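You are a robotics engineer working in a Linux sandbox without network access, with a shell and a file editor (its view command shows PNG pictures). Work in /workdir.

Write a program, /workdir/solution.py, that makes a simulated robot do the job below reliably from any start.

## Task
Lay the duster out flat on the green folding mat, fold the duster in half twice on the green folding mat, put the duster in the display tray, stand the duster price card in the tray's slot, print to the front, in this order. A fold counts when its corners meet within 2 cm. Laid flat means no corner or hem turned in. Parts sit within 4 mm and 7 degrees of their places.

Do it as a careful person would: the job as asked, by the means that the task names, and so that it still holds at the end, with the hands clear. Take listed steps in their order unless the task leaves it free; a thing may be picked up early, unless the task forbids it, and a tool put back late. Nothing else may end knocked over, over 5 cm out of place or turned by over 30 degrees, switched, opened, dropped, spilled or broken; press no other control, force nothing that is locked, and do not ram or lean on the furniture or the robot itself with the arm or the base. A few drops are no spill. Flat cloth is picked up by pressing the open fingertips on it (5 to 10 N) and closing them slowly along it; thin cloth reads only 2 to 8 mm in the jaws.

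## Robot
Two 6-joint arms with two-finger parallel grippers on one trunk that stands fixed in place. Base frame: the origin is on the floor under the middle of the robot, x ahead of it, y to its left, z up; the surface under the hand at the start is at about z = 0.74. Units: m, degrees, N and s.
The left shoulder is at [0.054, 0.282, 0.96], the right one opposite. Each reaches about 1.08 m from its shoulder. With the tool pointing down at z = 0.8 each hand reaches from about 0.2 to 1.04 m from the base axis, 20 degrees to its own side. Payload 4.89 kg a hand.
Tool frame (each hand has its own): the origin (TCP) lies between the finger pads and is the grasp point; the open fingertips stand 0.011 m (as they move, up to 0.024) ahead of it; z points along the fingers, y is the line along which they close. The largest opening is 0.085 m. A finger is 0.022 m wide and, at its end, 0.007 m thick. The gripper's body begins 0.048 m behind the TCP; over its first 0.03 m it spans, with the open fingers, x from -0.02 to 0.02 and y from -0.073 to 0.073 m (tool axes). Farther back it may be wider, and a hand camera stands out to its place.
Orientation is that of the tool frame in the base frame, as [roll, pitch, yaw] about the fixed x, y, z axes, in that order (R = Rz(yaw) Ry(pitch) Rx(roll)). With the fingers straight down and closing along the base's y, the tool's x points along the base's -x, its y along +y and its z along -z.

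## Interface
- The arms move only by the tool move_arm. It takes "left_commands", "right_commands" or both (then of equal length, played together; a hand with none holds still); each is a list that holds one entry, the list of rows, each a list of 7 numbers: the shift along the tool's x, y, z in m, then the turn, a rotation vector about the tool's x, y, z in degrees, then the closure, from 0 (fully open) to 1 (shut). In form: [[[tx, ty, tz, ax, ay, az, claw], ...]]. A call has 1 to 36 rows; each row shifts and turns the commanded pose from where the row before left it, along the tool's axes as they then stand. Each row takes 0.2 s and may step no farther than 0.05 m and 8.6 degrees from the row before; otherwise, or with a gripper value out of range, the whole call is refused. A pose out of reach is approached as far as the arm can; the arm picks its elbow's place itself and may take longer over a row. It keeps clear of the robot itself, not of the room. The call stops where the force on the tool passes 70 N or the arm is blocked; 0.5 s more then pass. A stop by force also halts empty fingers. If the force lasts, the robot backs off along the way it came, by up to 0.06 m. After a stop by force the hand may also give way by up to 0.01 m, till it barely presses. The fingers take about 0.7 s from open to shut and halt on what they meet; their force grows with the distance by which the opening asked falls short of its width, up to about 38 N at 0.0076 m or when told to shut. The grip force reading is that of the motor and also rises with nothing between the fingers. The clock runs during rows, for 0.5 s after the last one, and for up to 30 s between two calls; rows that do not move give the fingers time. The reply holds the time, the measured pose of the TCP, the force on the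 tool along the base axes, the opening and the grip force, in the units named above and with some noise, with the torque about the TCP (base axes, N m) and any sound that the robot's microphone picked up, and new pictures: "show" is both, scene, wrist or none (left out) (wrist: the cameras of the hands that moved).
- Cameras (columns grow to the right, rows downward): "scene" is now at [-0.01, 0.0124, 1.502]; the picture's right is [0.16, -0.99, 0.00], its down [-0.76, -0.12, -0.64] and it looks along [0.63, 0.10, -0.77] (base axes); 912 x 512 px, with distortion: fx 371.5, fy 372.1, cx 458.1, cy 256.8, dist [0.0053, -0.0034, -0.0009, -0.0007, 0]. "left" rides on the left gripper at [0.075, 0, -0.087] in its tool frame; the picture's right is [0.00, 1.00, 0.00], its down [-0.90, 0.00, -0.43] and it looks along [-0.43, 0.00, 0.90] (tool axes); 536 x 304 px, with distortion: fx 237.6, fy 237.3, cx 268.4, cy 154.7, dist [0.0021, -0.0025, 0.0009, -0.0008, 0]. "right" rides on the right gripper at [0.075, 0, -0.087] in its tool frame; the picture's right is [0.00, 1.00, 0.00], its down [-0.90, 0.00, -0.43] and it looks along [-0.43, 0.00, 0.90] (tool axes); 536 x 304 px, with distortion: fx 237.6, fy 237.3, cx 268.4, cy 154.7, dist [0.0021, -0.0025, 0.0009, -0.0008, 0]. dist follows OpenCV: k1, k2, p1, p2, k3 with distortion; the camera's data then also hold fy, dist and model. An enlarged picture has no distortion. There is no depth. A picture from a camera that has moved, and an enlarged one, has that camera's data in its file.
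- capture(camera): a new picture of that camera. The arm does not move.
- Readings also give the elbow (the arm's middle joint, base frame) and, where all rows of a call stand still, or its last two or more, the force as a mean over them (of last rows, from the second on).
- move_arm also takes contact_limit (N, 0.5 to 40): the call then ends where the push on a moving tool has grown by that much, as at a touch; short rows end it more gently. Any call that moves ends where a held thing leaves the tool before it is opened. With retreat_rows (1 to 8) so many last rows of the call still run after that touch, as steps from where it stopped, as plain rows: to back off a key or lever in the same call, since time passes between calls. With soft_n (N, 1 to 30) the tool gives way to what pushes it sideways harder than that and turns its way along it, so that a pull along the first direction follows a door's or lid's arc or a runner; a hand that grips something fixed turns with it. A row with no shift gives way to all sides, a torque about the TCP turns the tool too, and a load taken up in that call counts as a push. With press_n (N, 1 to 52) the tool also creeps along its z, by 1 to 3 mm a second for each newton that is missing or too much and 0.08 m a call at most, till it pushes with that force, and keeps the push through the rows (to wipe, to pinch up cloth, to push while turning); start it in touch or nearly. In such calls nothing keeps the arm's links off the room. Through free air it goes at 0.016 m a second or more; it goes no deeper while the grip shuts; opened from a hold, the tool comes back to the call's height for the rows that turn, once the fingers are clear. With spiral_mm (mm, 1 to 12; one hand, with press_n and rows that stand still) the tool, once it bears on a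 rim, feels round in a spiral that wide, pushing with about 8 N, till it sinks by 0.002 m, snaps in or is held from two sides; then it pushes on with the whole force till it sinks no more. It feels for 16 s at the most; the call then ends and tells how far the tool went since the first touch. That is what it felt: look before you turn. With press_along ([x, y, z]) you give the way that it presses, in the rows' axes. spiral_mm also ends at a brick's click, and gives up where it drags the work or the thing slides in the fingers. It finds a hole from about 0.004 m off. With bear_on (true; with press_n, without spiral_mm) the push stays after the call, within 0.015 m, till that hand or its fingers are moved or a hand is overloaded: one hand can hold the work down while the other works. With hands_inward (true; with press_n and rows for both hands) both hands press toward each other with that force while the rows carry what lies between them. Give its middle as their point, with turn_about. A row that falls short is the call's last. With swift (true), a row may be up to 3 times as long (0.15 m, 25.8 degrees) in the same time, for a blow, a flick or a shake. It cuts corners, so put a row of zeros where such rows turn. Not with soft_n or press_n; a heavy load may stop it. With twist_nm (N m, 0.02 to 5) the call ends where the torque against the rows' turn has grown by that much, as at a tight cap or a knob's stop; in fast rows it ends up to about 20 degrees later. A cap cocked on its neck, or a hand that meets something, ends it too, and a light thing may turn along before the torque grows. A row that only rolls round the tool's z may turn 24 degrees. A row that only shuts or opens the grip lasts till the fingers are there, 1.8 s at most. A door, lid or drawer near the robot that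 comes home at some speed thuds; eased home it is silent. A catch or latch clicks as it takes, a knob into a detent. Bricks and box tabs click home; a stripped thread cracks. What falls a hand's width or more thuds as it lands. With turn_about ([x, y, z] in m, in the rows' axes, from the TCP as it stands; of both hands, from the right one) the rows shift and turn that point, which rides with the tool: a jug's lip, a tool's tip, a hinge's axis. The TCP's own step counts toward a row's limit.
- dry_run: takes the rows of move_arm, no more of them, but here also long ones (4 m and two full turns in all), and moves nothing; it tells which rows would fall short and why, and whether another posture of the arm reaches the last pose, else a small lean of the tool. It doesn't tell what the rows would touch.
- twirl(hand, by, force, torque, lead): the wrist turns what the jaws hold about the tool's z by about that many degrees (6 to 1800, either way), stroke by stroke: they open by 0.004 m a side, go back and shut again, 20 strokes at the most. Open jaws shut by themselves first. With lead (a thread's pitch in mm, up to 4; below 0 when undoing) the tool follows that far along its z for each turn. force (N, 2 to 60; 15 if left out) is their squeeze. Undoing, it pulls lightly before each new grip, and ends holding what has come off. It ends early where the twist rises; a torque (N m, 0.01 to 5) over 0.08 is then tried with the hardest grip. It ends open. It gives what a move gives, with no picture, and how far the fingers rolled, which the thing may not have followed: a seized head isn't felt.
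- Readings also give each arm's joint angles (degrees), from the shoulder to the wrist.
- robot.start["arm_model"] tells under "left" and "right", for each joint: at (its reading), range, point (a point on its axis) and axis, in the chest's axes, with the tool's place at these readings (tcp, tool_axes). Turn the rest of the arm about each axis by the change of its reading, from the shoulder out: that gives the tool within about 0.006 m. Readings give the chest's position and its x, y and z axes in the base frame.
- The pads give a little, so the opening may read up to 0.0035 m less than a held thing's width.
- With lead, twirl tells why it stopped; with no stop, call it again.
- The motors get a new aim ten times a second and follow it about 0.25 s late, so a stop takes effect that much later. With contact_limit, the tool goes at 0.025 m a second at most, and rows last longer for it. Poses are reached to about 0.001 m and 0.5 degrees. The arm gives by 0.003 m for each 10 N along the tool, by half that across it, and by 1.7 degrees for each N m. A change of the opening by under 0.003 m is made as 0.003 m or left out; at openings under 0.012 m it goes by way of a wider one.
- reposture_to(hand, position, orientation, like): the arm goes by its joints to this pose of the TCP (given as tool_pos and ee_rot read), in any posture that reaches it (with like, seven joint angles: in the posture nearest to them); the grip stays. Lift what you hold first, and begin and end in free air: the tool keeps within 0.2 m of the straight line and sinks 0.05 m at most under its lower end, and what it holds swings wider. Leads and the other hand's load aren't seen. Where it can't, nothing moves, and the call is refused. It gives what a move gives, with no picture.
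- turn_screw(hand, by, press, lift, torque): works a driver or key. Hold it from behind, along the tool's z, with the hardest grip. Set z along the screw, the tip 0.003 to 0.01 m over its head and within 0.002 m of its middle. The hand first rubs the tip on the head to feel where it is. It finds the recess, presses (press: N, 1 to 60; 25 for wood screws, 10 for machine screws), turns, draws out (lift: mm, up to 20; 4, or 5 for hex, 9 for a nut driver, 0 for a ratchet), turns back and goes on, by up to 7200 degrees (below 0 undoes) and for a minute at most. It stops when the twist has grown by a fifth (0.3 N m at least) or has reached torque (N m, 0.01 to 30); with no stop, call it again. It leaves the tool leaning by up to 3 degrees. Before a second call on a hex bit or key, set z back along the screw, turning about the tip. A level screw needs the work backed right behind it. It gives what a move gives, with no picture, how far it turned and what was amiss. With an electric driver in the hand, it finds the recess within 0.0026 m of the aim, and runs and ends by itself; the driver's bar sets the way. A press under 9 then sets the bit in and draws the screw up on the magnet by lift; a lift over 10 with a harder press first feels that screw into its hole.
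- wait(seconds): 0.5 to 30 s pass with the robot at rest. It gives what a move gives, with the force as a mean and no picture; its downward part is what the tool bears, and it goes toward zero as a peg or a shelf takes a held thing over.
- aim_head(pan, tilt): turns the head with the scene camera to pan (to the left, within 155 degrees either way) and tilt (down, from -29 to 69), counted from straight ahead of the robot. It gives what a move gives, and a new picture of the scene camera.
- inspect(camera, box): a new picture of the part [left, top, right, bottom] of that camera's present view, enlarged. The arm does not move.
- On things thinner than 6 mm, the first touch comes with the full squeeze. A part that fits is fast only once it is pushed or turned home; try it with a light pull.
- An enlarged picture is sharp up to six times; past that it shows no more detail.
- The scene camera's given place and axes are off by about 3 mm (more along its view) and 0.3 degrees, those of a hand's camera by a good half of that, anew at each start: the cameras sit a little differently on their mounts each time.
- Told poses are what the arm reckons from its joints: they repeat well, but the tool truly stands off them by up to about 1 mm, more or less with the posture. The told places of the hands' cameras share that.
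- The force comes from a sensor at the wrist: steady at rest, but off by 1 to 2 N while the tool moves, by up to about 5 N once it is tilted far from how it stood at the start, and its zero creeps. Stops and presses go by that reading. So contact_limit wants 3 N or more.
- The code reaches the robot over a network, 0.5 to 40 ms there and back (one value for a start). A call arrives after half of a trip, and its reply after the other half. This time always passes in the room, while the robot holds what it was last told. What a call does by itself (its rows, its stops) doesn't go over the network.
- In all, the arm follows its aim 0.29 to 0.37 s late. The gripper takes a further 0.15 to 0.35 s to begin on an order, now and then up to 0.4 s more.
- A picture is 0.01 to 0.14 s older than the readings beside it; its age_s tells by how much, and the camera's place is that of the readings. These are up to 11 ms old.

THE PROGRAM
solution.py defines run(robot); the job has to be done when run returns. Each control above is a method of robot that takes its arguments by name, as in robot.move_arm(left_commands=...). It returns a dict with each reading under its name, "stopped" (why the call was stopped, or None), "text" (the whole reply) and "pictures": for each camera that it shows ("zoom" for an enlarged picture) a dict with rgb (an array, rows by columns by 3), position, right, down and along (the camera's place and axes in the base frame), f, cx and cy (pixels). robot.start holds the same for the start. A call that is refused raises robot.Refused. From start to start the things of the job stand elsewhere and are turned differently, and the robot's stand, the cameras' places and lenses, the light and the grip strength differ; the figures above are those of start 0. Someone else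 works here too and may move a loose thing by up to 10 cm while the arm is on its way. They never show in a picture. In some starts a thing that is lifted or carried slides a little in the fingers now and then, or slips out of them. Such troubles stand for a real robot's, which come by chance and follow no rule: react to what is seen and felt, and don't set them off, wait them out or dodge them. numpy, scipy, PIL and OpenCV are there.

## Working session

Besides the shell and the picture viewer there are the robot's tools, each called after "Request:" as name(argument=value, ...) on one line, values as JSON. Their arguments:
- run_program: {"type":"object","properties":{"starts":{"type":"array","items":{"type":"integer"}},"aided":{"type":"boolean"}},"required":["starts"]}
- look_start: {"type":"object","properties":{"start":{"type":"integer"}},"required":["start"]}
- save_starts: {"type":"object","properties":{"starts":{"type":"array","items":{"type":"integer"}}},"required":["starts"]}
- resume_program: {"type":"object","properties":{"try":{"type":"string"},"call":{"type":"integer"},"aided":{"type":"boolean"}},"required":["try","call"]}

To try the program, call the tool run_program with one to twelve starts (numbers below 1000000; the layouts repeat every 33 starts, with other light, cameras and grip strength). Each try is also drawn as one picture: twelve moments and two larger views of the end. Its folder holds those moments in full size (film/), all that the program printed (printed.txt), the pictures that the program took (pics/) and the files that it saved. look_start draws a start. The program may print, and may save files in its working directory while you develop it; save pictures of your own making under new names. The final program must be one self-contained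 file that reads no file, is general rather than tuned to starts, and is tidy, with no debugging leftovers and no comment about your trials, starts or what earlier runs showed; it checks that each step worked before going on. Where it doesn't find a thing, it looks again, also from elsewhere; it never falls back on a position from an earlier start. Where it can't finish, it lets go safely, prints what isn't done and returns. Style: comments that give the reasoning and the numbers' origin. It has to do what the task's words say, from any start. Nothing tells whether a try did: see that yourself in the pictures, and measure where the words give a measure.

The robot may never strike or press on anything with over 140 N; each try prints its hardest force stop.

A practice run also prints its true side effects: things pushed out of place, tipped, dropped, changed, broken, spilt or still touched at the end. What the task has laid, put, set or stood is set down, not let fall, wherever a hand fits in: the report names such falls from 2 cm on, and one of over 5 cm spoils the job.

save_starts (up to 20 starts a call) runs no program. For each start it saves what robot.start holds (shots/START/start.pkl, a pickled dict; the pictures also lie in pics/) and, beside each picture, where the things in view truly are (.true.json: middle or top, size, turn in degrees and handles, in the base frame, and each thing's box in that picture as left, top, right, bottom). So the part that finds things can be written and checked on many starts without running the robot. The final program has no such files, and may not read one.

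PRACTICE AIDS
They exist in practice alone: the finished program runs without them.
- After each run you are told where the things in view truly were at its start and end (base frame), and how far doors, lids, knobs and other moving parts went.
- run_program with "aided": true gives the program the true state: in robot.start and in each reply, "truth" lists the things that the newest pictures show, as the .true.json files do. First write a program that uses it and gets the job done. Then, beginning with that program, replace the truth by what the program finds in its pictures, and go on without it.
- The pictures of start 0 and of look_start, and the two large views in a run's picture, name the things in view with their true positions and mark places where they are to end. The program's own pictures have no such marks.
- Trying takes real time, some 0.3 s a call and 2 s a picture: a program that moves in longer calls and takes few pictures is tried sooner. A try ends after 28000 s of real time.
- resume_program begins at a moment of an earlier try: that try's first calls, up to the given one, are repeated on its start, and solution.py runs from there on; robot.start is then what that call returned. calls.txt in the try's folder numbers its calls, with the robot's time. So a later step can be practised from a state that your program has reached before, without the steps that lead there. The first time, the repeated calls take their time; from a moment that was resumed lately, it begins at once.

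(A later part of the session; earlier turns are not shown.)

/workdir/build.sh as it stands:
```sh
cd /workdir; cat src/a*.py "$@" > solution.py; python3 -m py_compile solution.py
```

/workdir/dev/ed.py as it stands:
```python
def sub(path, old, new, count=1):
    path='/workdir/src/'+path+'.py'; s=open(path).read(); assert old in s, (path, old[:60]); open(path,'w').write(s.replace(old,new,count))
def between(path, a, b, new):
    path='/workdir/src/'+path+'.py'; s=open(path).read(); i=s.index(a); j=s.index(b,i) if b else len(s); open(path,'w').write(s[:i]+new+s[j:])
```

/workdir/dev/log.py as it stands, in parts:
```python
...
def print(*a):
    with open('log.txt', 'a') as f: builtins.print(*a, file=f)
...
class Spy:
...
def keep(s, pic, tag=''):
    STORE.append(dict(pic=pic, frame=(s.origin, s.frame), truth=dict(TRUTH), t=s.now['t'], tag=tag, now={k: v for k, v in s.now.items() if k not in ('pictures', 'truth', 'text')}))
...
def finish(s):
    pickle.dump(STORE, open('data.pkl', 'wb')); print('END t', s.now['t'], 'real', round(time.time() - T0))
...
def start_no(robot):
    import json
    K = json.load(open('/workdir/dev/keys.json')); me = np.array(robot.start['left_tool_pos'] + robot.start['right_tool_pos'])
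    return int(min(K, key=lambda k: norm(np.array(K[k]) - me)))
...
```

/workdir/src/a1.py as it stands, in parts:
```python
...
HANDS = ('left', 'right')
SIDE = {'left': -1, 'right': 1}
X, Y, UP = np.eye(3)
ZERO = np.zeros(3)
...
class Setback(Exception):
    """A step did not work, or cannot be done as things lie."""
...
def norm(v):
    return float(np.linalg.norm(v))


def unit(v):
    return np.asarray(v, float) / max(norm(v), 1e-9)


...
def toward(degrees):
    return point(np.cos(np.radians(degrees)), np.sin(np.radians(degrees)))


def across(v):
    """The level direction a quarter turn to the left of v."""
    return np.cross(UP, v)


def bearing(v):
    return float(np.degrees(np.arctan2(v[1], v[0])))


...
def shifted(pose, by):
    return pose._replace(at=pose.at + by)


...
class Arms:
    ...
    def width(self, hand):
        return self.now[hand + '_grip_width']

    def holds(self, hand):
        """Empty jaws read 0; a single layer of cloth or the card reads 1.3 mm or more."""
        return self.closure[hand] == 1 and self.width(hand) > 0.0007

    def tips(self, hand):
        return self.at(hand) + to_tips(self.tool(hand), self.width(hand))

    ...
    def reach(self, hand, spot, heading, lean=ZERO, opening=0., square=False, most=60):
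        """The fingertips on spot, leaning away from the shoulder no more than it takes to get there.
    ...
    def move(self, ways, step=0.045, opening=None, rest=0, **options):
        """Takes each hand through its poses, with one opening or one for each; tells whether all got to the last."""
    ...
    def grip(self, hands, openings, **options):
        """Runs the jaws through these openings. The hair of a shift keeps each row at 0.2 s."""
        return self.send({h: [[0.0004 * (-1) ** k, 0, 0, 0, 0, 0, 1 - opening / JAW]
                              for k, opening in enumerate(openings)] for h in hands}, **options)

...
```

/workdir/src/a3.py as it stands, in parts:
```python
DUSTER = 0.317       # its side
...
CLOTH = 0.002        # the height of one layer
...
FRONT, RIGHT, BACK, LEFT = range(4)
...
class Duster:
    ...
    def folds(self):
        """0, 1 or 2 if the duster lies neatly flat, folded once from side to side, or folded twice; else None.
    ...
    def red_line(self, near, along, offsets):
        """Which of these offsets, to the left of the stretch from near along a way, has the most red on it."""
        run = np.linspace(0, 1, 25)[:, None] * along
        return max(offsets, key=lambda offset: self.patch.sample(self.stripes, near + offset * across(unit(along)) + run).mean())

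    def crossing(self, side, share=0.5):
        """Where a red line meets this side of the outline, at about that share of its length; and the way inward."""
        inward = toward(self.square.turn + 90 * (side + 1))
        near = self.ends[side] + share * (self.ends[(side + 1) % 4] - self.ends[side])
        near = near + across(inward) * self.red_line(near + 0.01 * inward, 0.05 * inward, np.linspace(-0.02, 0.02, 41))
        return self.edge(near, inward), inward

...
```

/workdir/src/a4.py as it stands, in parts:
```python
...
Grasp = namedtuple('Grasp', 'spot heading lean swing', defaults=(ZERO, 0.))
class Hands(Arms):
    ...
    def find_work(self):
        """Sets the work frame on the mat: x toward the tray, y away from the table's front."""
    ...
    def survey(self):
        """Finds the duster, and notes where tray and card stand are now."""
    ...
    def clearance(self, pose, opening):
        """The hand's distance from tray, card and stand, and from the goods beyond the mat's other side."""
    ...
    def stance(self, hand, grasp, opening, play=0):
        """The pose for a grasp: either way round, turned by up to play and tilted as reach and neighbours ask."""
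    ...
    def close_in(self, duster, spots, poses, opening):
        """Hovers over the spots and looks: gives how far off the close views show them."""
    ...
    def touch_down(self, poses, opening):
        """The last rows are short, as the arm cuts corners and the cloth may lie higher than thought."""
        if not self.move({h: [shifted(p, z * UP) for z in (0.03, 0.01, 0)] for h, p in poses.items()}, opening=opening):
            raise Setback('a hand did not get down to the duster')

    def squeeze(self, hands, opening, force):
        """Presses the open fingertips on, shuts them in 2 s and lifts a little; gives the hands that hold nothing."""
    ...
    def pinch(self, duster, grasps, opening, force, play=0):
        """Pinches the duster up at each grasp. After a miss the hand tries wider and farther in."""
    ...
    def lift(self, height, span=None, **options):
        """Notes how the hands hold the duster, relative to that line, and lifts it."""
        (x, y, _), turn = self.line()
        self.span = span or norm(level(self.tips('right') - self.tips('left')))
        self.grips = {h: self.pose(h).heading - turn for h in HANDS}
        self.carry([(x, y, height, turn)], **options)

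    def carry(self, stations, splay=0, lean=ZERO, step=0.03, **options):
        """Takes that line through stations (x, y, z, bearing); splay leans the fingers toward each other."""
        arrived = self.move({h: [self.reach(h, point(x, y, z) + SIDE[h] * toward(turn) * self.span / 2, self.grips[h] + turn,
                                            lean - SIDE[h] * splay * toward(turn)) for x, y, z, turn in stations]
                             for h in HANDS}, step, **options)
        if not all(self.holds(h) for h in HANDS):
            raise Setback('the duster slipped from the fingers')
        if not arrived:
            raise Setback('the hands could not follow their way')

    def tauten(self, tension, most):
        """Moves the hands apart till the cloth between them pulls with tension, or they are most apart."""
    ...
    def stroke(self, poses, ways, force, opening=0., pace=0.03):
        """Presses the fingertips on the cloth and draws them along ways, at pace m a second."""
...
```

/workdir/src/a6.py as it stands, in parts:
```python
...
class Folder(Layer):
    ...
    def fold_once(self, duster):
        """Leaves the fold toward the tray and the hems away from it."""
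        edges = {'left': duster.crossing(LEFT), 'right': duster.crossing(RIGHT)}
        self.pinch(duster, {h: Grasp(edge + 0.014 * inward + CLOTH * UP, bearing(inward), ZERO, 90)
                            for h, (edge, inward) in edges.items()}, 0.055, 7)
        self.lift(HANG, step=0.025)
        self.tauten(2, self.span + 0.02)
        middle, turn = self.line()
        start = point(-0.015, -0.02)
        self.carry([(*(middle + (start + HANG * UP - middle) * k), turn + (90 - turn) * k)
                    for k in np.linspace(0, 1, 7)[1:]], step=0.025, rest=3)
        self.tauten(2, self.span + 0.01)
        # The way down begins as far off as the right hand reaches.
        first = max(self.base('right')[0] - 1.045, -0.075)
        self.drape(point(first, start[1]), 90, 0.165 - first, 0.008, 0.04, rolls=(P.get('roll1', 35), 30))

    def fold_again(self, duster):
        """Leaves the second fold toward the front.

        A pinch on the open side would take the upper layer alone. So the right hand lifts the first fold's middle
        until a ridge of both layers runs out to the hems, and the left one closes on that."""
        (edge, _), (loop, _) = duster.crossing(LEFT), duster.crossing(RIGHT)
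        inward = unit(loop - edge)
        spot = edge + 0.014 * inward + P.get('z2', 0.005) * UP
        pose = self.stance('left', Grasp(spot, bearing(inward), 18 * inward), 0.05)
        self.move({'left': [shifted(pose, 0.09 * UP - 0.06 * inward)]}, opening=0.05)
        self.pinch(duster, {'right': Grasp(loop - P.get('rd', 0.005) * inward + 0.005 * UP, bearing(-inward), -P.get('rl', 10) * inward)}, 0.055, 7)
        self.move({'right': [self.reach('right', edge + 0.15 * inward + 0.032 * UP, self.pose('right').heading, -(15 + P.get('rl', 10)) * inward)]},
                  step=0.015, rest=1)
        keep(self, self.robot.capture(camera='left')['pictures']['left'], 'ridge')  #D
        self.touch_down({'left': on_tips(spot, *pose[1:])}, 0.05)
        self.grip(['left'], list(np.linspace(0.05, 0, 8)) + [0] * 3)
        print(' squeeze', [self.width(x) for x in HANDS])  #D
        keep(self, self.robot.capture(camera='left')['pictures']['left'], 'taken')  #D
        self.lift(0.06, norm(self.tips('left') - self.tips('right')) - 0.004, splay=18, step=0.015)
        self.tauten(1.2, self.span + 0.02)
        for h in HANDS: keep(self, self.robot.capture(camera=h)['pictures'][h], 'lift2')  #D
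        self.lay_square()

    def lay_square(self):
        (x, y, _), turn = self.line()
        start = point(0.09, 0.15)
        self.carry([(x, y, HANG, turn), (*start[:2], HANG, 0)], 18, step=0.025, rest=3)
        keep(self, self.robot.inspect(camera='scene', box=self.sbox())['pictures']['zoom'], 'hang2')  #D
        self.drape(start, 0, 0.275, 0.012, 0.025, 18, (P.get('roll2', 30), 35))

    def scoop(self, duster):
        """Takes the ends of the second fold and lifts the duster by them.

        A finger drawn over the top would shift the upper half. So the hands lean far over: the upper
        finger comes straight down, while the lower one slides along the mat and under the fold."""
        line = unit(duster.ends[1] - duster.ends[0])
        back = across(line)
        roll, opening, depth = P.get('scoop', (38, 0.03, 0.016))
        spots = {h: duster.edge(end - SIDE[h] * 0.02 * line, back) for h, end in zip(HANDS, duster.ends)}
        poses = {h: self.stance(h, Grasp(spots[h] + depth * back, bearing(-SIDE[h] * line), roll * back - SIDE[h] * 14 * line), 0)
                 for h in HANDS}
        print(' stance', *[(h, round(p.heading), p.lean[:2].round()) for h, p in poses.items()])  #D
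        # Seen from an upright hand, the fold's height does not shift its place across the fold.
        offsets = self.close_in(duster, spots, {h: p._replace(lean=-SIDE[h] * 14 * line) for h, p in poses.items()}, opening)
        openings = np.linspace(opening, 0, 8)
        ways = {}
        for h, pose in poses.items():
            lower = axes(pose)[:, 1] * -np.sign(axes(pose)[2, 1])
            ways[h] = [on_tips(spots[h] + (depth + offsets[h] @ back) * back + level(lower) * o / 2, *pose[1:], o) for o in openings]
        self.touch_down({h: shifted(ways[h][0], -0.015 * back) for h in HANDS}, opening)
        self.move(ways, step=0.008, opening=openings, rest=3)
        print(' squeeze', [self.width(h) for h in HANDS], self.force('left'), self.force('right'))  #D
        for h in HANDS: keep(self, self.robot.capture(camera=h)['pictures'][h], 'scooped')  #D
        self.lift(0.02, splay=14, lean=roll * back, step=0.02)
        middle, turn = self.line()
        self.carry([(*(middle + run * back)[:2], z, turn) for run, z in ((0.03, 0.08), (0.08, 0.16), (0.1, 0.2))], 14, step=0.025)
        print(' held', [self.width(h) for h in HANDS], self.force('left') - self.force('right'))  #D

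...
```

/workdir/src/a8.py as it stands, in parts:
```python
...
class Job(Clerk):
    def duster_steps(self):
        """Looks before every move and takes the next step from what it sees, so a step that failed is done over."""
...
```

View /workdir/view/v.png

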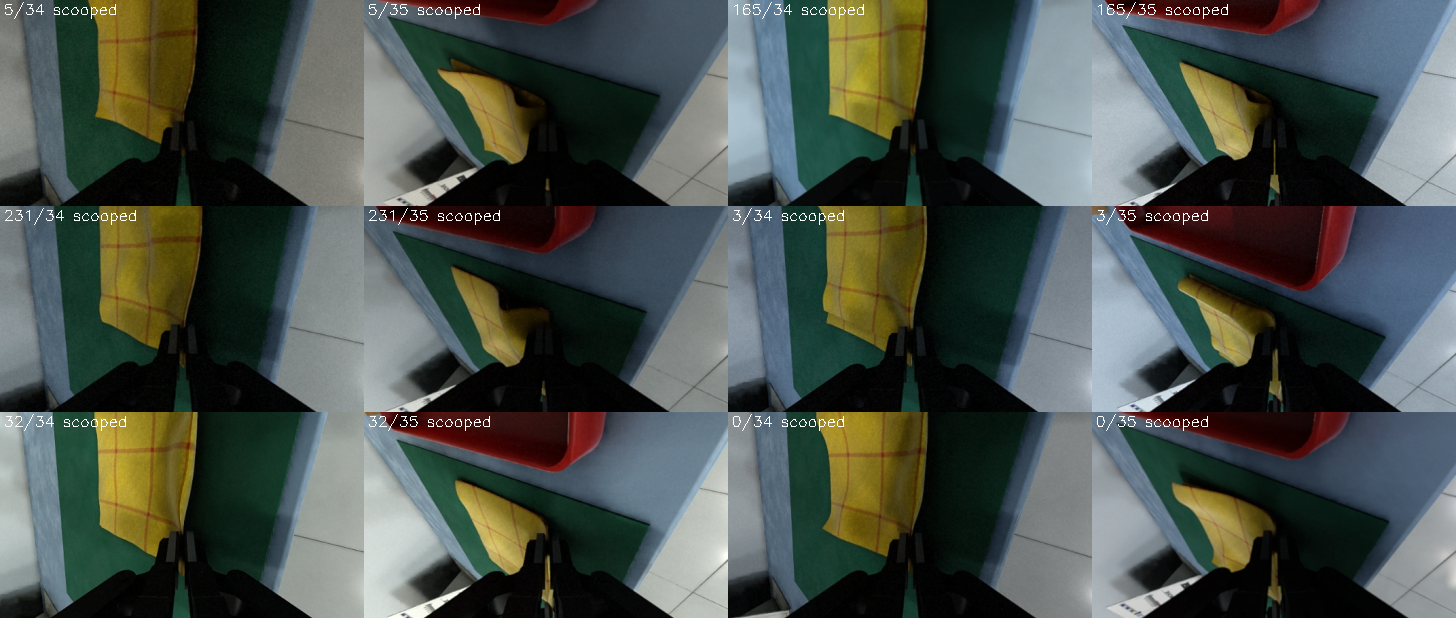

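```bash
cd /workdir/dev; cat > e.py <<'EOF'
from ed import *
between('a4', "    def carry(self", "        if not all(self.holds(h)", '''    def holding(self, hand, station, splay, lean):
        """The hand's pose with that line at a station (x, y, z, bearing); splay leans the fingers toward each other."""
        *middle, turn = station
        along = SIDE[hand] * toward(turn)
        return self.reach(hand, middle + along * self.span / 2, self.grips[hand] + turn, lean - splay * along)

    def carry(self, stations, splay=0, lean=ZERO, step=0.03, **options):
        """Takes the line through stations. The fingers lean as asked, or less where tray or card are in the way."""
        def poses(station):
            options = [[self.holding(h, station, splay, share * lean) for h in HANDS] for share in np.linspace(1, 0, 6)]
            return max(options, key=lambda pair: min(0.006, *(self.clearance(pose, 0.03) for pose in pair)))
        arrived = self.move(dict(zip(HANDS, zip(*map(poses, stations)))), step, **options)
''')
between('a6', "    def fold_again(self", "    def lay_square(self", '''    def stagger(self, duster):
        """Slides the upper hem back at its middle till a strip of the lower one lies bare; gives the new view and that width."""
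        for _ in range(4):
            edge, inward = duster.crossing(LEFT)
            # The upper layer's first red line runs 0.04 m from its hem. If that layer juts out, the whole is wider.
            bare = duster.red_line(edge + 0.02 * across(inward), -0.04 * across(inward), np.linspace(0.03, 0.075, 46)) - 0.04
            hidden = 2 * max((duster.crossing(RIGHT)[0] - edge) @ inward - DUSTER / 2, 0) * (bare < 0.003)
            print('  bare', round(bare, 4), round(hidden, 4))  #D
            if bare > P.get('enough', 0.008):
                return duster, bare
            spot = edge + (bare + 0.022) * inward + 0.005 * UP
            pose = self.stance('left', Grasp(spot, bearing(inward)), 0.055)
            pose = shifted(pose, self.close_in(duster, {'left': spot}, {'left': pose}, 0.055)['left'])
            self.stroke({'left': pose}, {'left': (P.get('stag', 0.016) - bare + hidden) * inward}, 3, 0.055, pace=0.015)
            duster = self.survey()
            if duster.folds() != 1:
                break
        raise Setback('the upper layer would not slide back')

    def fold_again(self, duster):
        """Leaves the second fold toward the front.

        Fingers pressed on two layers draw up only the upper one. So that one is slid back, and the left hand
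        pinches the bare strip of the lower one, whose ridge then carries both. The right hand closes on that ridge."""
        duster, bare = self.stagger(duster)
        (edge, _), (loop, _) = duster.crossing(LEFT), duster.crossing(RIGHT)
        inward = unit(loop - edge)
        h, rd, press = P.get('two', (0.032, 0.012, 0))
        spot = loop - rd * inward + 0.005 * UP
        pose = self.stance('right', Grasp(spot, bearing(-inward), -14 * inward), 0.05)
        pose = shifted(pose, self.close_in(duster, {'right': spot}, {'right': pose}, 0.05)['right'])
        self.pinch(duster, {'left': Grasp(edge + (0.45 * bare + 0.01) * inward + CLOTH * UP, bearing(inward), 30 * inward)}, 0.055, 7)
        self.move({'left': [self.reach('left', edge + (0.45 * bare + 0.014) * inward + h * UP, *self.pose('left')[1:])]}, step=0.015, rest=1)
        keep(self, self.robot.capture(camera='right')['pictures']['right'], 'ridge')  #D
        self.touch_down({'right': pose}, 0.05)
        if press:
            self.squeeze(['right'], 0.05, press)
        else:
            self.grip(['right'], list(np.linspace(0.05, 0, 8)) + [0] * 3)
        print(' squeeze', [self.width(x) for x in HANDS])  #D
        keep(self, self.robot.capture(camera='right')['pictures']['right'], 'taken')  #D
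        self.lift(0.06, norm(self.tips('left') - self.tips('right')) - 0.004, splay=18, step=0.015)
        self.tauten(1.2, self.span + 0.02)
        for h in HANDS: keep(self, self.robot.capture(camera=h)['pictures'][h], 'lift2')  #D
        self.lay_square()

''')
sub('a6', "(38, 0.03, 0.016)", "(38, 0.04, 0.024)")
sub('a6', "rolls=(P.get('roll1', 35), 30)", "rolls=(30, 25)")
EOF
python3 e.py; cat > k6.py <<'EOF'
STARTS = [0, 2, 3, 26, 32, 33, 66, 99, 5, 165, 27, 231]
def run(robot):
    s = Job(Spy(robot)); k = P['k'] = STARTS.index(start_no(robot)); P['stop'] = 1; P['moves'] = 10
    P['two'] = ((0.032, 0.012, 0), (0.045, 0.012, 0), (0.032, 0.006, 5), (0.022, 0.008, 0))[k % 4]; P['roll2'] = 20
    P['scoop'] = ((45, 0.04, 0.024), (28, 0.04, 0.024), (38, 0.04, 0.021))[k // 4]; print('variant', P['two'], P['scoop'])
    try:
        s.find_work(); s.duster_steps()
    except Exception as e:
        print('FAIL', traceback.format_exc()[-500:])
    finish(s)
EOF
cd ..; sh build.sh dev/log.py dev/k6.py; grep -n "def carry" -B8 -A14 src/a4.py | head -40
```

```text
174-        self.carry([(x, y, height, turn)], **options)
175-
176-    def holding(self, hand, station, splay, lean):
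177-        """The hand's pose with that line at a station (x, y, z, bearing); splay leans the fingers toward each other."""
178-        *middle, turn = station
179-        along = SIDE[hand] * toward(turn)
180-        return self.reach(hand, middle + along * self.span / 2, self.grips[hand] + turn, lean - splay * along)
181-
182:    def carry(self, stations, splay=0, lean=ZERO, step=0.03, **options):
183-        """Takes the line through stations. The fingers lean as asked, or less where tray or card are in the way."""
184-        def poses(station):
185-            options = [[self.holding(h, station, splay, share * lean) for h in HANDS] for share in np.linspace(1, 0, 6)]
186-            return max(options, key=lambda pair: min(0.006, *(self.clearance(pose, 0.03) for pose in pair)))
187-        arrived = self.move(dict(zip(HANDS, zip(*map(poses, stations)))), step, **options)
188-        if not all(self.holds(h) for h in HANDS):
189-            raise Setback('the duster slipped from the fingers')
190-        if not arrived:
191-            raise Setback('the hands could not follow their way')
192-
193-    def tauten(self, tension, most):
194-        """Moves the hands apart till the cloth between them pulls with tension, or they are most apart."""
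195-        line = unit(level(self.tips('right') - self.tips('left')))
196-
```

```bash
cd /workdir; ls; wc -l src/* solution.py; ls runs | tail -15; cat build.sh
```

```text
__pycache__
build.sh
dev
lg.sh
pics
runs
shots
solution.py
src
src_old
start0
view
   239 src/a1.py
   128 src/a2.py
    70 src/a2b.py
   144 src/a3.py
   233 src/a4.py
    81 src/a5.py
   143 src/a6.py
   118 src/a7.py
    37 src/a8.py
  1264 solution.py
  2457 total
049_start5
049_start66
049_start99
050_start0
050_start165
050_start2
050_start231
050_start26
050_start27
050_start3
050_start32
050_start33
050_start5
050_start66
050_start99
cd /workdir; cat src/a*.py "$@" > solution.py; python3 -m py_compile solution.py
```

```bash
cd /workdir; cat src/a6*.py; cat dev/k6.py
```

```text
# ---------------------------------------------------------------- folding
#
# Each fold is made by lifting the duster by the two ends of the fold-to-be. The halves then hang
# level with each other, and stay so as the duster is trailed down onto the mat.

HANG = 0.185         # a half of the duster hangs free from this height


class Folder(Layer):
    def drape(self, start, turn, travel, low, opening, splay=0, rolls=(30, 35)):
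        """Trails the duster down from above start; rolls are how far the fingers lean back at first and at last.

        Its hems touch from a height of 0.15 to 0.12 m. That stretch is as shallow as the way allows, or they
        would turn under; the rest is a quarter circle that keeps the lower half dragging."""
        way = toward(turn - 90)
        path = ((0, 0.152), (travel - 0.115, 0.115), (travel - 0.07, 0.083), (travel - 0.035, 0.045),
                (travel - 0.01, 0.02), (travel, low))
        stations = [(*(start + run * way + height * UP), turn) for run, height in path]
        self.carry(stations[:3], splay, -rolls[0] * way, step=0.02)
        self.carry(stations[3:], splay, -rolls[1] * way, step=0.02)
        self.let_go(HANDS, opening)

    def fold_once(self, duster):
        """Leaves the fold toward the tray and the hems away from it."""
        edges = {'left': duster.crossing(LEFT), 'right': duster.crossing(RIGHT)}
        self.pinch(duster, {h: Grasp(edge + 0.014 * inward + CLOTH * UP, bearing(inward), ZERO, 90)
                            for h, (edge, inward) in edges.items()}, 0.055, 7)
        self.lift(HANG, step=0.025)
        self.tauten(2, self.span + 0.02)
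        middle, turn = self.line()
        start = point(-0.015, -0.02)
        self.carry([(*(middle + (start + HANG * UP - middle) * k), turn + (90 - turn) * k)
                    for k in np.linspace(0, 1, 7)[1:]], step=0.025, rest=3)
        self.tauten(2, self.span + 0.01)
        # The way down begins as far off as the right hand reaches.
        first = max(self.base('right')[0] - 1.045, -0.075)
        self.drape(point(first, start[1]), 90, 0.165 - first, 0.008, 0.04, rolls=(30, 25))

    def stagger(self, duster):
        """Slides the upper hem back at its middle till a strip of the lower one lies bare; gives the new view and that width."""
        for _ in range(4):
            edge, inward = duster.crossing(LEFT)
            # The upper layer's first red line runs 0.04 m from its hem. If that layer juts out, the whole is wider.
            bare = duster.red_line(edge + 0.02 * across(inward), -0.04 * across(inward), np.linspace(0.03, 0.075, 46)) - 0.04
            hidden = 2 * max((duster.crossing(RIGHT)[0] - edge) @ inward - DUSTER / 2, 0) * (bare < 0.003)
            print('  bare', round(bare, 4), round(hidden, 4))  #D
            if bare > P.get('enough', 0.008):
                return duster, bare
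            spot = edge + (bare + 0.022) * inward + 0.005 * UP
            pose = self.stance('left', Grasp(spot, bearing(inward)), 0.055)
            pose = shifted(pose, self.close_in(duster, {'left': spot}, {'left': pose}, 0.055)['left'])
            self.stroke({'left': pose}, {'left': (P.get('stag', 0.016) - bare + hidden) * inward}, 3, 0.055, pace=0.015)
            duster = self.survey()
            if duster.folds() != 1:
                break
        raise Setback('the upper layer would not slide back')

    def fold_again(self, duster):
        """Leaves the second fold toward the front.

        Fingers pressed on two layers draw up only the upper one. So that one is slid back, and the left hand
        pinches the bare strip of the lower one, whose ridge then carries both. The right hand closes on that ridge."""
        duster, bare = self.stagger(duster)
        (edge, _), (loop, _) = duster.crossing(LEFT), duster.crossing(RIGHT)
        inward = unit(loop - edge)
        h, rd, press = P.get('two', (0.032, 0.012, 0))
        spot = loop - rd * inward + 0.005 * UP
        pose = self.stance('right', Grasp(spot, bearing(-inward), -14 * inward), 0.05)
        pose = shifted(pose, self.close_in(duster, {'right': spot}, {'right': pose}, 0.05)['right'])
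        self.pinch(duster, {'left': Grasp(edge + (0.45 * bare + 0.01) * inward + CLOTH * UP, bearing(inward), 30 * inward)}, 0.055, 7)
        self.move({'left': [self.reach('left', edge + (0.45 * bare + 0.014) * inward + h * UP, *self.pose('left')[1:])]}, step=0.015, rest=1)
        keep(self, self.robot.capture(camera='right')['pictures']['right'], 'ridge')  #D
        self.touch_down({'right': pose}, 0.05)
        if press:
            self.squeeze(['right'], 0.05, press)
        else:
            self.grip(['right'], list(np.linspace(0.05, 0, 8)) + [0] * 3)
        print(' squeeze', [self.width(x) for x in HANDS])  #D
        keep(self, self.robot.capture(camera='right')['pictures']['right'], 'taken')  #D
        self.lift(0.06, norm(self.tips('left') - self.tips('right')) - 0.004, splay=18, step=0.015)
        self.tauten(1.2, self.span + 0.02)
        for h in HANDS: keep(self, self.robot.capture(camera=h)['pictures'][h], 'lift2')  #D
        self.lay_square()

    def lay_square(self):
        (x, y, _), turn = self.line()
        start = point(0.09, 0.15)
        self.carry([(x, y, HANG, turn), (*start[:2], HANG, 0)], 18, step=0.025, rest=3)
        keep(self, self.robot.inspect(camera='scene', box=self.sbox())['pictures']['zoom'], 'hang2')  #D
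        self.drape(start, 0, 0.275, 0.012, 0.025, 18, (P.get('roll2', 30), 35))

    def scoop(self, duster):
        """Takes the ends of the second fold and lifts the duster by them.

        A finger drawn over the top would shift the upper half. So the hands lean far over: the upper
        finger comes straight down, while the lower one slides along the mat and under the fold."""
        line = unit(duster.ends[1] - duster.ends[0])
        back = across(line)
        roll, opening, depth = P.get('scoop', (38, 0.04, 0.024))
        spots = {h: duster.edge(end - SIDE[h] * 0.02 * line, back) for h, end in zip(HANDS, duster.ends)}
        poses = {h: self.stance(h, Grasp(spots[h] + depth * back, bearing(-SIDE[h] * line), roll * back - SIDE[h] * 14 * line), 0)
                 for h in HANDS}
        print(' stance', *[(h, round(p.heading), p.lean[:2].round()) for h, p in poses.items()])  #D
        # Seen from an upright hand, the fold's height does not shift its place across the fold.
        offsets = self.close_in(duster, spots, {h: p._replace(lean=-SIDE[h] * 14 * line) for h, p in poses.items()}, opening)
        openings = np.linspace(opening, 0, 8)
        ways = {}
        for h, pose in poses.items():
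            lower = axes(pose)[:, 1] * -np.sign(axes(pose)[2, 1])
            ways[h] = [on_tips(spots[h] + (depth + offsets[h] @ back) * back + level(lower) * o / 2, *pose[1:], o) for o in openings]
        self.touch_down({h: shifted(ways[h][0], -0.015 * back) for h in HANDS}, opening)
        self.move(ways, step=0.008, opening=openings, rest=3)
        print(' squeeze', [self.width(h) for h in HANDS], self.force('left'), self.force('right'))  #D
        for h in HANDS: keep(self, self.robot.capture(camera=h)['pictures'][h], 'scooped')  #D
        self.lift(0.02, splay=14, lean=roll * back, step=0.02)
        middle, turn = self.line()
        self.carry([(*(middle + run * back)[:2], z, turn) for run, z in ((0.03, 0.08), (0.08, 0.16), (0.1, 0.2))], 14, step=0.025)
        print(' held', [self.width(h) for h in HANDS], self.force('left') - self.force('right'))  #D

    def carry_to_tray(self, duster):
        """Lifts the duster by the ends of its second fold and trails it down into the tray."""
        if self.tray is None:
            raise Setback('the tray is not in view')
        self.scoop(duster)
        # It hangs 0.015 m inside the back wall, and the fingers open as far inside the front one.
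        self.carry([(*placed(point(0, 0.07, 0.22), self.tray), self.tray.turn)], 14, step=0.025, rest=2)
        self.check_tray()
        self.carry([(*placed(point(0, P.get('v3', 0.092), 0.18), self.tray), self.tray.turn)], 14, step=0.02)
        self.drape(placed(point(0, P.get('v3', 0.092), 0.002), self.tray), self.tray.turn, P.get('v3', 0.092) + 0.078, 0.012, 0.025, 14, (0, 20))

    def check_tray(self):
        self.now = self.robot.wait(seconds=0.5)  #D
        for h in HANDS: keep(self, self.robot.capture(camera=h)['pictures'][h], 'overtray')  #D

    def in_tray(self):
        """The duster as it lies in the tray, or None."""
        self.look_out()
        views = [self.zoom(self.far, placed(box((-0.16, 0.16), (-0.16, 0.16), (0,)), self.tray))]
        duster = find_duster(Patch(views, self.tray.at + 0.01 * UP, 0.2))
        seen(self, duster, views, 'tray')  #D
        return duster
STARTS = [0, 2, 3, 26, 32, 33, 66, 99, 5, 165, 27, 231]
def run(robot):
    s = Job(Spy(robot)); k = P['k'] = STARTS.index(start_no(robot)); P['stop'] = 1; P['moves'] = 10
    P['two'] = ((0.032, 0.012, 0), (0.045, 0.012, 0), (0.032, 0.006, 5), (0.022, 0.008, 0))[k % 4]; P['roll2'] = 20
    P['scoop'] = ((45, 0.04, 0.024), (28, 0.04, 0.024), (38, 0.04, 0.021))[k // 4]; print('variant', P['two'], P['scoop'])
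    try:
        s.find_work(); s.duster_steps()
    except Exception as e:
        print('FAIL', traceback.format_exc()[-500:])
    finish(s)
```

Request:
run_program(starts=[0,2,3,26,32,33,66,99,5,165,27,231], aided=true)

```text
start 0: the program ran to its end; ended at 258 s after 116 calls; force stops 0; side effects: none; picture: runs/051_start0/film.png
truly, at the start (base frame, m): duster middle [0.859, 0.192, 0.759], its own corners [[0.842, 0.275, 0.743], [0.771, 0.186, 0.743], [0.803, 0.039, 0.743], [0.993, 0.248, 0.743]], 41% lying open; green folding mat top [0.776, 0.206, 0.742], turned -135.0 degrees; tray top [0.497, 0.005, 0.744], turned -135.0 degrees; duster price card middle [0.64, -0.088, 0.782], turned -139.0 degrees; card stand middle [0.641, -0.089, 0.752], turned -139.0 degrees; display tray middle [0.502, 0.001, 0.765], turned -135.0 degrees
truly, at the end (base frame, m): duster middle [0.49, 0.01, 0.748], its own corners [[0.596, 0.01, 0.747], [0.596, 0.007, 0.752], [0.595, 0.006, 0.755], [0.59, 0.01, 0.745]], 27% lying open; green folding mat top [0.776, 0.206, 0.742], turned -135.0 degrees; tray top [0.497, 0.005, 0.744], turned -135.0 degrees; duster price card middle [0.64, -0.088, 0.782], turned -139.0 degrees; display tray middle [0.502, 0.001, 0.765], turned -135.0 degrees; card stand middle [0.641, -0.089, 0.752], turned -139.0 degrees

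start 2: the program ran to its end; ended at 287 s after 140 calls; force stops 0; side effects: none; picture: runs/051_start2/film.png
truly, at the start (base frame, m): duster middle [0.822, 0.109, 0.759], its own corners [[0.817, 0.201, 0.743], [0.739, 0.115, 0.743], [0.775, -0.041, 0.743], [0.933, 0.146, 0.743]], 40% lying open; green folding mat top [0.741, 0.171, 0.742], turned -135.0 degrees; tray top [0.462, -0.03, 0.744], turned -135.0 degrees; duster price card middle [0.655, -0.168, 0.782], turned -154.0 degrees; card stand middle [0.656, -0.169, 0.752], turned -154.0 degrees; display tray middle [0.466, -0.035, 0.765], turned -135.0 degrees; travel bottle middle [0.858, 0.457, 0.793], turned -163.0 degrees; price ticket middle [0.946, 0.412, 0.808], turned -135.0 degrees; travel bottle middle [0.9, 0.521, 0.793], turned -150.0 degrees
truly, at the end (base frame, m): duster middle [0.458, -0.021, 0.751], its own corners [[0.555, -0.017, 0.745], [0.564, -0.021, 0.746], [0.567, -0.022, 0.747], [0.555, -0.032, 0.751]], 25% lying open; green folding mat top [0.741, 0.171, 0.742], turned -135.0 degrees; tray top [0.462, -0.03, 0.744], turned -135.0 degrees; duster price card middle [0.655, -0.168, 0.782], turned -154.0 degrees; display tray middle [0.466, -0.035, 0.765], turned -135.0 degrees

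start 3: the program ran to its end; ended at 241 s after 124 calls; force stops 0; side effects: none; picture: runs/051_start3/film.png
truly, at the start (base frame, m): duster middle [0.828, 0.201, 0.758], its own corners [[0.81, 0.28, 0.743], [0.762, 0.182, 0.743], [0.777, 0.057, 0.743], [0.955, 0.217, 0.743]], 39% lying open; green folding mat top [0.741, 0.242, 0.742], turned -135.0 degrees; tray top [0.462, 0.04, 0.744], turned -135.0 degrees; duster price card middle [0.711, -0.144, 0.782], turned -156.0 degrees; card stand middle [0.711, -0.145, 0.752], turned -156.0 degrees; travel bottle middle [0.858, 0.528, 0.793], turned -163.0 degrees; travel bottle middle [0.9, 0.592, 0.793], turned -150.0 degrees; price ticket middle [0.946, 0.483, 0.808], turned -135.0 degrees; display tray middle [0.466, 0.036, 0.765], turned -135.0 degrees; travel bottle middle [0.964, 0.634, 0.793], turned -95.0 degrees; price ticket middle [1.007, 0.543, 0.808], turned -135.0 degrees
truly, at the end (base frame, m): duster middle [0.454, 0.048, 0.748], its own corners [[0.561, 0.044, 0.746], [0.561, 0.041, 0.75], [0.533, 0.025, 0.75], [0.557, 0.049, 0.745]], 27% lying open; green folding mat top [0.741, 0.242, 0.742], turned -135.0 degrees; tray top [0.462, 0.04, 0.744], turned -135.0 degrees; duster price card middle [0.711, -0.144, 0.782], turned -156.0 degrees; display tray middle [0.466, 0.036, 0.765], turned -135.0 degrees

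start 26: the program ran to its end; ended at 222 s after 113 calls; force stops 1, the hardest at 70 N; side effects: none; picture: runs/051_start26/film.png
truly, at the start (base frame, m): duster middle [0.755, 0.239, 0.761], its own corners [[0.753, 0.333, 0.743], [0.669, 0.209, 0.743], [0.69, 0.142, 0.743], [0.894, 0.255, 0.743]], 37% lying open; green folding mat top [0.741, 0.313, 0.742], turned -135.0 degrees; tray top [0.462, 0.111, 0.744], turned -135.0 degrees; duster price card middle [0.616, -0.026, 0.782], turned -139.0 degrees; card stand middle [0.616, -0.026, 0.752], turned -139.0 degrees; display tray middle [0.466, 0.107, 0.765], turned -135.0 degrees; travel bottle middle [0.858, 0.599, 0.793], turned -163.0 degrees; travel bottle middle [0.9, 0.663, 0.793], turned -150.0 degrees; price ticket middle [0.946, 0.553, 0.808], turned -135.0 degrees
truly, at the end (base frame, m): duster middle [0.577, 0.286, 0.76], its own corners [[0.646, 0.283, 0.744], [0.671, 0.269, 0.744], [0.677, 0.294, 0.743], [0.635, 0.291, 0.743]], 22% lying open; green folding mat top [0.741, 0.313, 0.742], turned -135.0 degrees; tray top [0.462, 0.111, 0.744], turned -135.0 degrees; duster price card middle [0.616, -0.026, 0.782], turned -139.0 degrees; display tray middle [0.466, 0.107, 0.765], turned -135.0 degrees

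start 32: the program ran to its end; ended at 228 s after 118 calls; force stops 0; side effects: none; picture: runs/051_start32/film.png
truly, at the start (base frame, m): duster middle [0.787, 0.13, 0.758], its own corners [[0.769, 0.211, 0.743], [0.7, 0.126, 0.743], [0.737, -0.011, 0.77], [0.886, 0.164, 0.743]], 37% lying open; green folding mat top [0.741, 0.171, 0.742], turned -135.0 degrees; tray top [0.462, -0.03, 0.744], turned -135.0 degrees; duster price card middle [0.65, -0.166, 0.782], turned -146.0 degrees; card stand middle [0.651, -0.167, 0.752], turned -146.0 degrees; display tray middle [0.466, -0.035, 0.765], turned -135.0 degrees; travel bottle middle [0.858, 0.457, 0.793], turned -163.0 degrees; price ticket middle [0.946, 0.412, 0.808], turned -135.0 degrees; travel bottle middle [0.9, 0.521, 0.793], turned -150.0 degrees; price ticket middle [1.007, 0.473, 0.808], turned -135.0 degrees
truly, at the end (base frame, m): duster middle [0.455, -0.019, 0.748], its own corners [[0.56, -0.015, 0.748], [0.564, -0.018, 0.75], [0.558, -0.017, 0.751], [0.555, -0.02, 0.745]], 27% lying open; green folding mat top [0.741, 0.171, 0.742], turned -135.0 degrees; tray top [0.462, -0.03, 0.744], turned -135.0 degrees; duster price card middle [0.65, -0.166, 0.782], turned -146.0 degrees; display tray middle [0.466, -0.035, 0.765], turned -135.0 degrees

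start 33: the program ran to its end; ended at 234 s after 117 calls; force stops 0; side effects: none; picture: runs/051_start33/film.png
truly, at the start (base frame, m): duster middle [0.859, 0.192, 0.759], its own corners [[0.842, 0.275, 0.743], [0.771, 0.186, 0.743], [0.803, 0.039, 0.743], [0.993, 0.248, 0.743]], 41% lying open; green folding mat top [0.776, 0.206, 0.742], turned -135.0 degrees; tray top [0.497, 0.005, 0.744], turned -135.0 degrees; duster price card middle [0.64, -0.088, 0.782], turned -139.0 degrees; card stand middle [0.641, -0.089, 0.752], turned -139.0 degrees; travel bottle middle [0.893, 0.493, 0.793], turned -163.0 degrees; display tray middle [0.502, 0.001, 0.765], turned -135.0 degrees; price ticket middle [0.981, 0.447, 0.808], turned -135.0 degrees; travel bottle middle [0.936, 0.556, 0.793], turned -150.0 degrees
truly, at the end (base frame, m): duster middle [0.486, 0.018, 0.748], its own corners [[0.592, 0.022, 0.747], [0.594, 0.016, 0.75], [0.589, 0.018, 0.762], [0.586, 0.02, 0.745]], 27% lying open; green folding mat top [0.776, 0.206, 0.742], turned -135.0 degrees; tray top [0.497, 0.005, 0.744], turned -135.0 degrees; duster price card middle [0.64, -0.088, 0.782], turned -139.0 degrees; display tray middle [0.501, 0.001, 0.765], turned -135.0 degrees

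start 66: the program ran to its end; ended at 250 s after 121 calls; force stops 0; side effects: none; picture: runs/051_start66/film.png
truly, at the start (base frame, m): duster middle [0.859, 0.192, 0.759], its own corners [[0.842, 0.275, 0.743], [0.771, 0.186, 0.743], [0.803, 0.039, 0.743], [0.993, 0.248, 0.743]], 41% lying open; green folding mat top [0.776, 0.206, 0.742], turned -135.0 degrees; tray top [0.497, 0.005, 0.744], turned -135.0 degrees; duster price card middle [0.64, -0.088, 0.782], turned -139.0 degrees; card stand middle [0.641, -0.089, 0.752], turned -139.0 degrees; display tray middle [0.502, 0.001, 0.765], turned -135.0 degrees; travel bottle middle [0.893, 0.493, 0.793], turned -163.0 degrees; price ticket middle [0.981, 0.447, 0.808], turned -135.0 degrees
truly, at the end (base frame, m): duster middle [0.491, 0.015, 0.748], its own corners [[0.596, 0.017, 0.747], [0.598, 0.017, 0.75], [0.597, 0.018, 0.753], [0.591, 0.015, 0.745]], 27% lying open; green folding mat top [0.776, 0.206, 0.742], turned -135.0 degrees; tray top [0.497, 0.005, 0.744], turned -135.0 degrees; duster price card middle [0.64, -0.088, 0.782], turned -139.0 degrees; display tray middle [0.502, 0.001, 0.765], turned -135.0 degrees; card stand middle [0.641, -0.089, 0.752], turned -139.0 degrees

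start 99: the program ran to its end; ended at 214 s after 97 calls; force stops 0; side effects: none; picture: runs/051_start99/film.png
truly, at the start (base frame, m): duster middle [0.859, 0.192, 0.759], its own corners [[0.842, 0.275, 0.743], [0.771, 0.186, 0.743], [0.803, 0.039, 0.743], [0.993, 0.248, 0.743]], 41% lying open; green folding mat top [0.776, 0.206, 0.742], turned -135.0 degrees; tray top [0.497, 0.005, 0.744], turned -135.0 degrees; duster price card middle [0.64, -0.088, 0.782], turned -139.0 degrees; card stand middle [0.641, -0.089, 0.752], turned -139.0 degrees; display tray middle [0.502, 0.001, 0.765], turned -135.0 degrees
truly, at the end (base frame, m): duster middle [0.808, 0.136, 0.759], its own corners [[0.834, 0.235, 0.743], [0.872, 0.183, 0.745], [0.863, 0.178, 0.743], [0.813, 0.215, 0.748]], 21% lying open; green folding mat top [0.776, 0.206, 0.742], turned -135.0 degrees; tray top [0.497, 0.005, 0.744], turned -135.0 degrees; duster price card middle [0.64, -0.088, 0.782], turned -139.0 degrees; display tray middle [0.502, 0.001, 0.765], turned -135.0 degrees; card stand middle [0.641, -0.089, 0.752], turned -139.0 degrees

start 5: the program ran to its end; ended at 249 s after 114 calls; force stops 0; side effects: none; picture: runs/051_start5/film.png
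truly, at the start (base frame, m): duster middle [0.819, 0.295, 0.759], its own corners [[0.809, 0.38, 0.743], [0.731, 0.296, 0.743], [0.758, 0.161, 0.743], [0.937, 0.325, 0.743]], 41% lying open; green folding mat top [0.741, 0.313, 0.742], turned -135.0 degrees; tray top [0.462, 0.111, 0.744], turned -135.0 degrees; duster price card middle [0.662, -0.053, 0.782], turned -164.0 degrees; card stand middle [0.662, -0.054, 0.752], turned -164.0 degrees; display tray middle [0.466, 0.107, 0.765], turned -135.0 degrees; travel bottle middle [0.858, 0.599, 0.793], turned -163.0 degrees; price ticket middle [0.946, 0.553, 0.808], turned -135.0 degrees; travel bottle middle [0.9, 0.663, 0.793], turned -150.0 degrees
truly, at the end (base frame, m): duster middle [0.45, 0.116, 0.748], its own corners [[0.555, 0.117, 0.747], [0.557, 0.114, 0.75], [0.553, 0.113, 0.761], [0.545, 0.113, 0.745]], 27% lying open; green folding mat top [0.741, 0.313, 0.742], turned -135.0 degrees; tray top [0.462, 0.111, 0.744], turned -135.0 degrees; duster price card middle [0.662, -0.053, 0.782], turned -164.0 degrees; display tray middle [0.466, 0.107, 0.765], turned -135.0 degrees

start 165: the program ran to its end; ended at 255 s after 117 calls; force stops 0; side effects: none; picture: runs/051_start165/film.png
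truly, at the start (base frame, m): duster middle [0.859, 0.192, 0.759], its own corners [[0.842, 0.275, 0.743], [0.771, 0.186, 0.743], [0.803, 0.039, 0.743], [0.993, 0.248, 0.743]], 41% lying open; green folding mat top [0.776, 0.206, 0.742], turned -135.0 degrees; tray top [0.497, 0.005, 0.744], turned -135.0 degrees; duster price card middle [0.64, -0.088, 0.782], turned -139.0 degrees; card stand middle [0.641, -0.089, 0.752], turned -139.0 degrees; display tray middle [0.502, 0.001, 0.765], turned -135.0 degrees; travel bottle middle [0.893, 0.493, 0.793], turned -163.0 degrees; price ticket middle [0.981, 0.447, 0.808], turned -135.0 degrees; travel bottle middle [0.936, 0.556, 0.793], turned -150.0 degrees
truly, at the end (base frame, m): duster middle [0.484, 0.007, 0.748], its own corners [[0.592, 0.006, 0.747], [0.59, 0.003, 0.752], [0.588, 0.007, 0.755], [0.585, 0.01, 0.745]], 27% lying open; green folding mat top [0.776, 0.206, 0.742], turned -135.0 degrees; tray top [0.497, 0.005, 0.744], turned -135.0 degrees; duster price card middle [0.64, -0.088, 0.782], turned -139.0 degrees; display tray middle [0.502, 0.001, 0.765], turned -135.0 degrees; card stand middle [0.641, -0.089, 0.752], turned -139.0 degrees

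start 27: the program ran to its end; ended at 293 s after 141 calls; force stops 0; side effects: none; picture: runs/051_start27/film.png
truly, at the start (base frame, m): duster middle [0.75, 0.107, 0.76], its own corners [[0.756, 0.193, 0.743], [0.657, 0.126, 0.743], [0.668, 0.005, 0.743], [0.885, 0.084, 0.743]], 40% lying open; green folding mat top [0.741, 0.171, 0.742], turned -135.0 degrees; tray top [0.462, -0.03, 0.744], turned -135.0 degrees; duster price card middle [0.633, -0.136, 0.782], turned -101.0 degrees; card stand middle [0.634, -0.136, 0.752], turned -101.0 degrees; travel bottle middle [0.858, 0.457, 0.793], turned -163.0 degrees; display tray middle [0.466, -0.035, 0.765], turned -135.0 degrees; price ticket middle [0.946, 0.412, 0.808], turned -135.0 degrees; travel bottle middle [0.9, 0.521, 0.793], turned -150.0 degrees
truly, at the end (base frame, m): duster middle [0.454, -0.02, 0.748], its own corners [[0.552, -0.016, 0.745], [0.558, -0.02, 0.746], [0.562, -0.018, 0.747], [0.557, -0.021, 0.749]], 27% lying open; green folding mat top [0.741, 0.171, 0.742], turned -135.0 degrees; tray top [0.462, -0.03, 0.744], turned -135.0 degrees; duster price card middle [0.633, -0.136, 0.782], turned -101.0 degrees; display tray middle [0.466, -0.035, 0.765], turned -135.0 degrees

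start 231: the program ran to its end; ended at 252 s after 110 calls; force stops 1, the hardest at 70 N; side effects: du duster is still touched; picture: runs/051_start231/film.png
truly, at the start (base frame, m): duster middle [0.859, 0.192, 0.759], its own corners [[0.842, 0.275, 0.743], [0.771, 0.186, 0.743], [0.803, 0.039, 0.743], [0.993, 0.248, 0.743]], 41% lying open; green folding mat top [0.776, 0.206, 0.742], turned -135.0 degrees; tray top [0.497, 0.005, 0.744], turned -135.0 degrees; duster price card middle [0.64, -0.088, 0.782], turned -139.0 degrees; travel bottle middle [0.893, 0.493, 0.793], turned -163.0 degrees; card stand middle [0.641, -0.089, 0.752], turned -139.0 degrees; price ticket middle [0.981, 0.447, 0.808], turned -135.0 degrees; travel bottle middle [0.936, 0.556, 0.793], turned -150.0 degrees; display tray middle [0.502, 0.001, 0.765], turned -135.0 degrees; price ticket middle [1.042, 0.508, 0.808], turned -135.0 degrees; travel bottle middle [0.999, 0.599, 0.793], turned -95.0 degrees
truly, at the end (base frame, m): duster middle [0.505, 0.013, 0.883], its own corners [[0.548, 0.062, 1.019], [0.532, 0.1, 0.745], [0.567, 0.066, 0.745], [0.524, 0.044, 1.009]], 11% lying open; green folding mat top [0.776, 0.206, 0.742], turned -135.0 degrees; tray top [0.497, 0.005, 0.744], turned -135.0 degrees; duster price card middle [0.642, -0.09, 0.782], turned -139.0 degrees; display tray middle [0.502, 0.001, 0.765], turned -135.0 degrees; card stand middle [0.641, -0.089, 0.752], turned -139.0 degrees
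```

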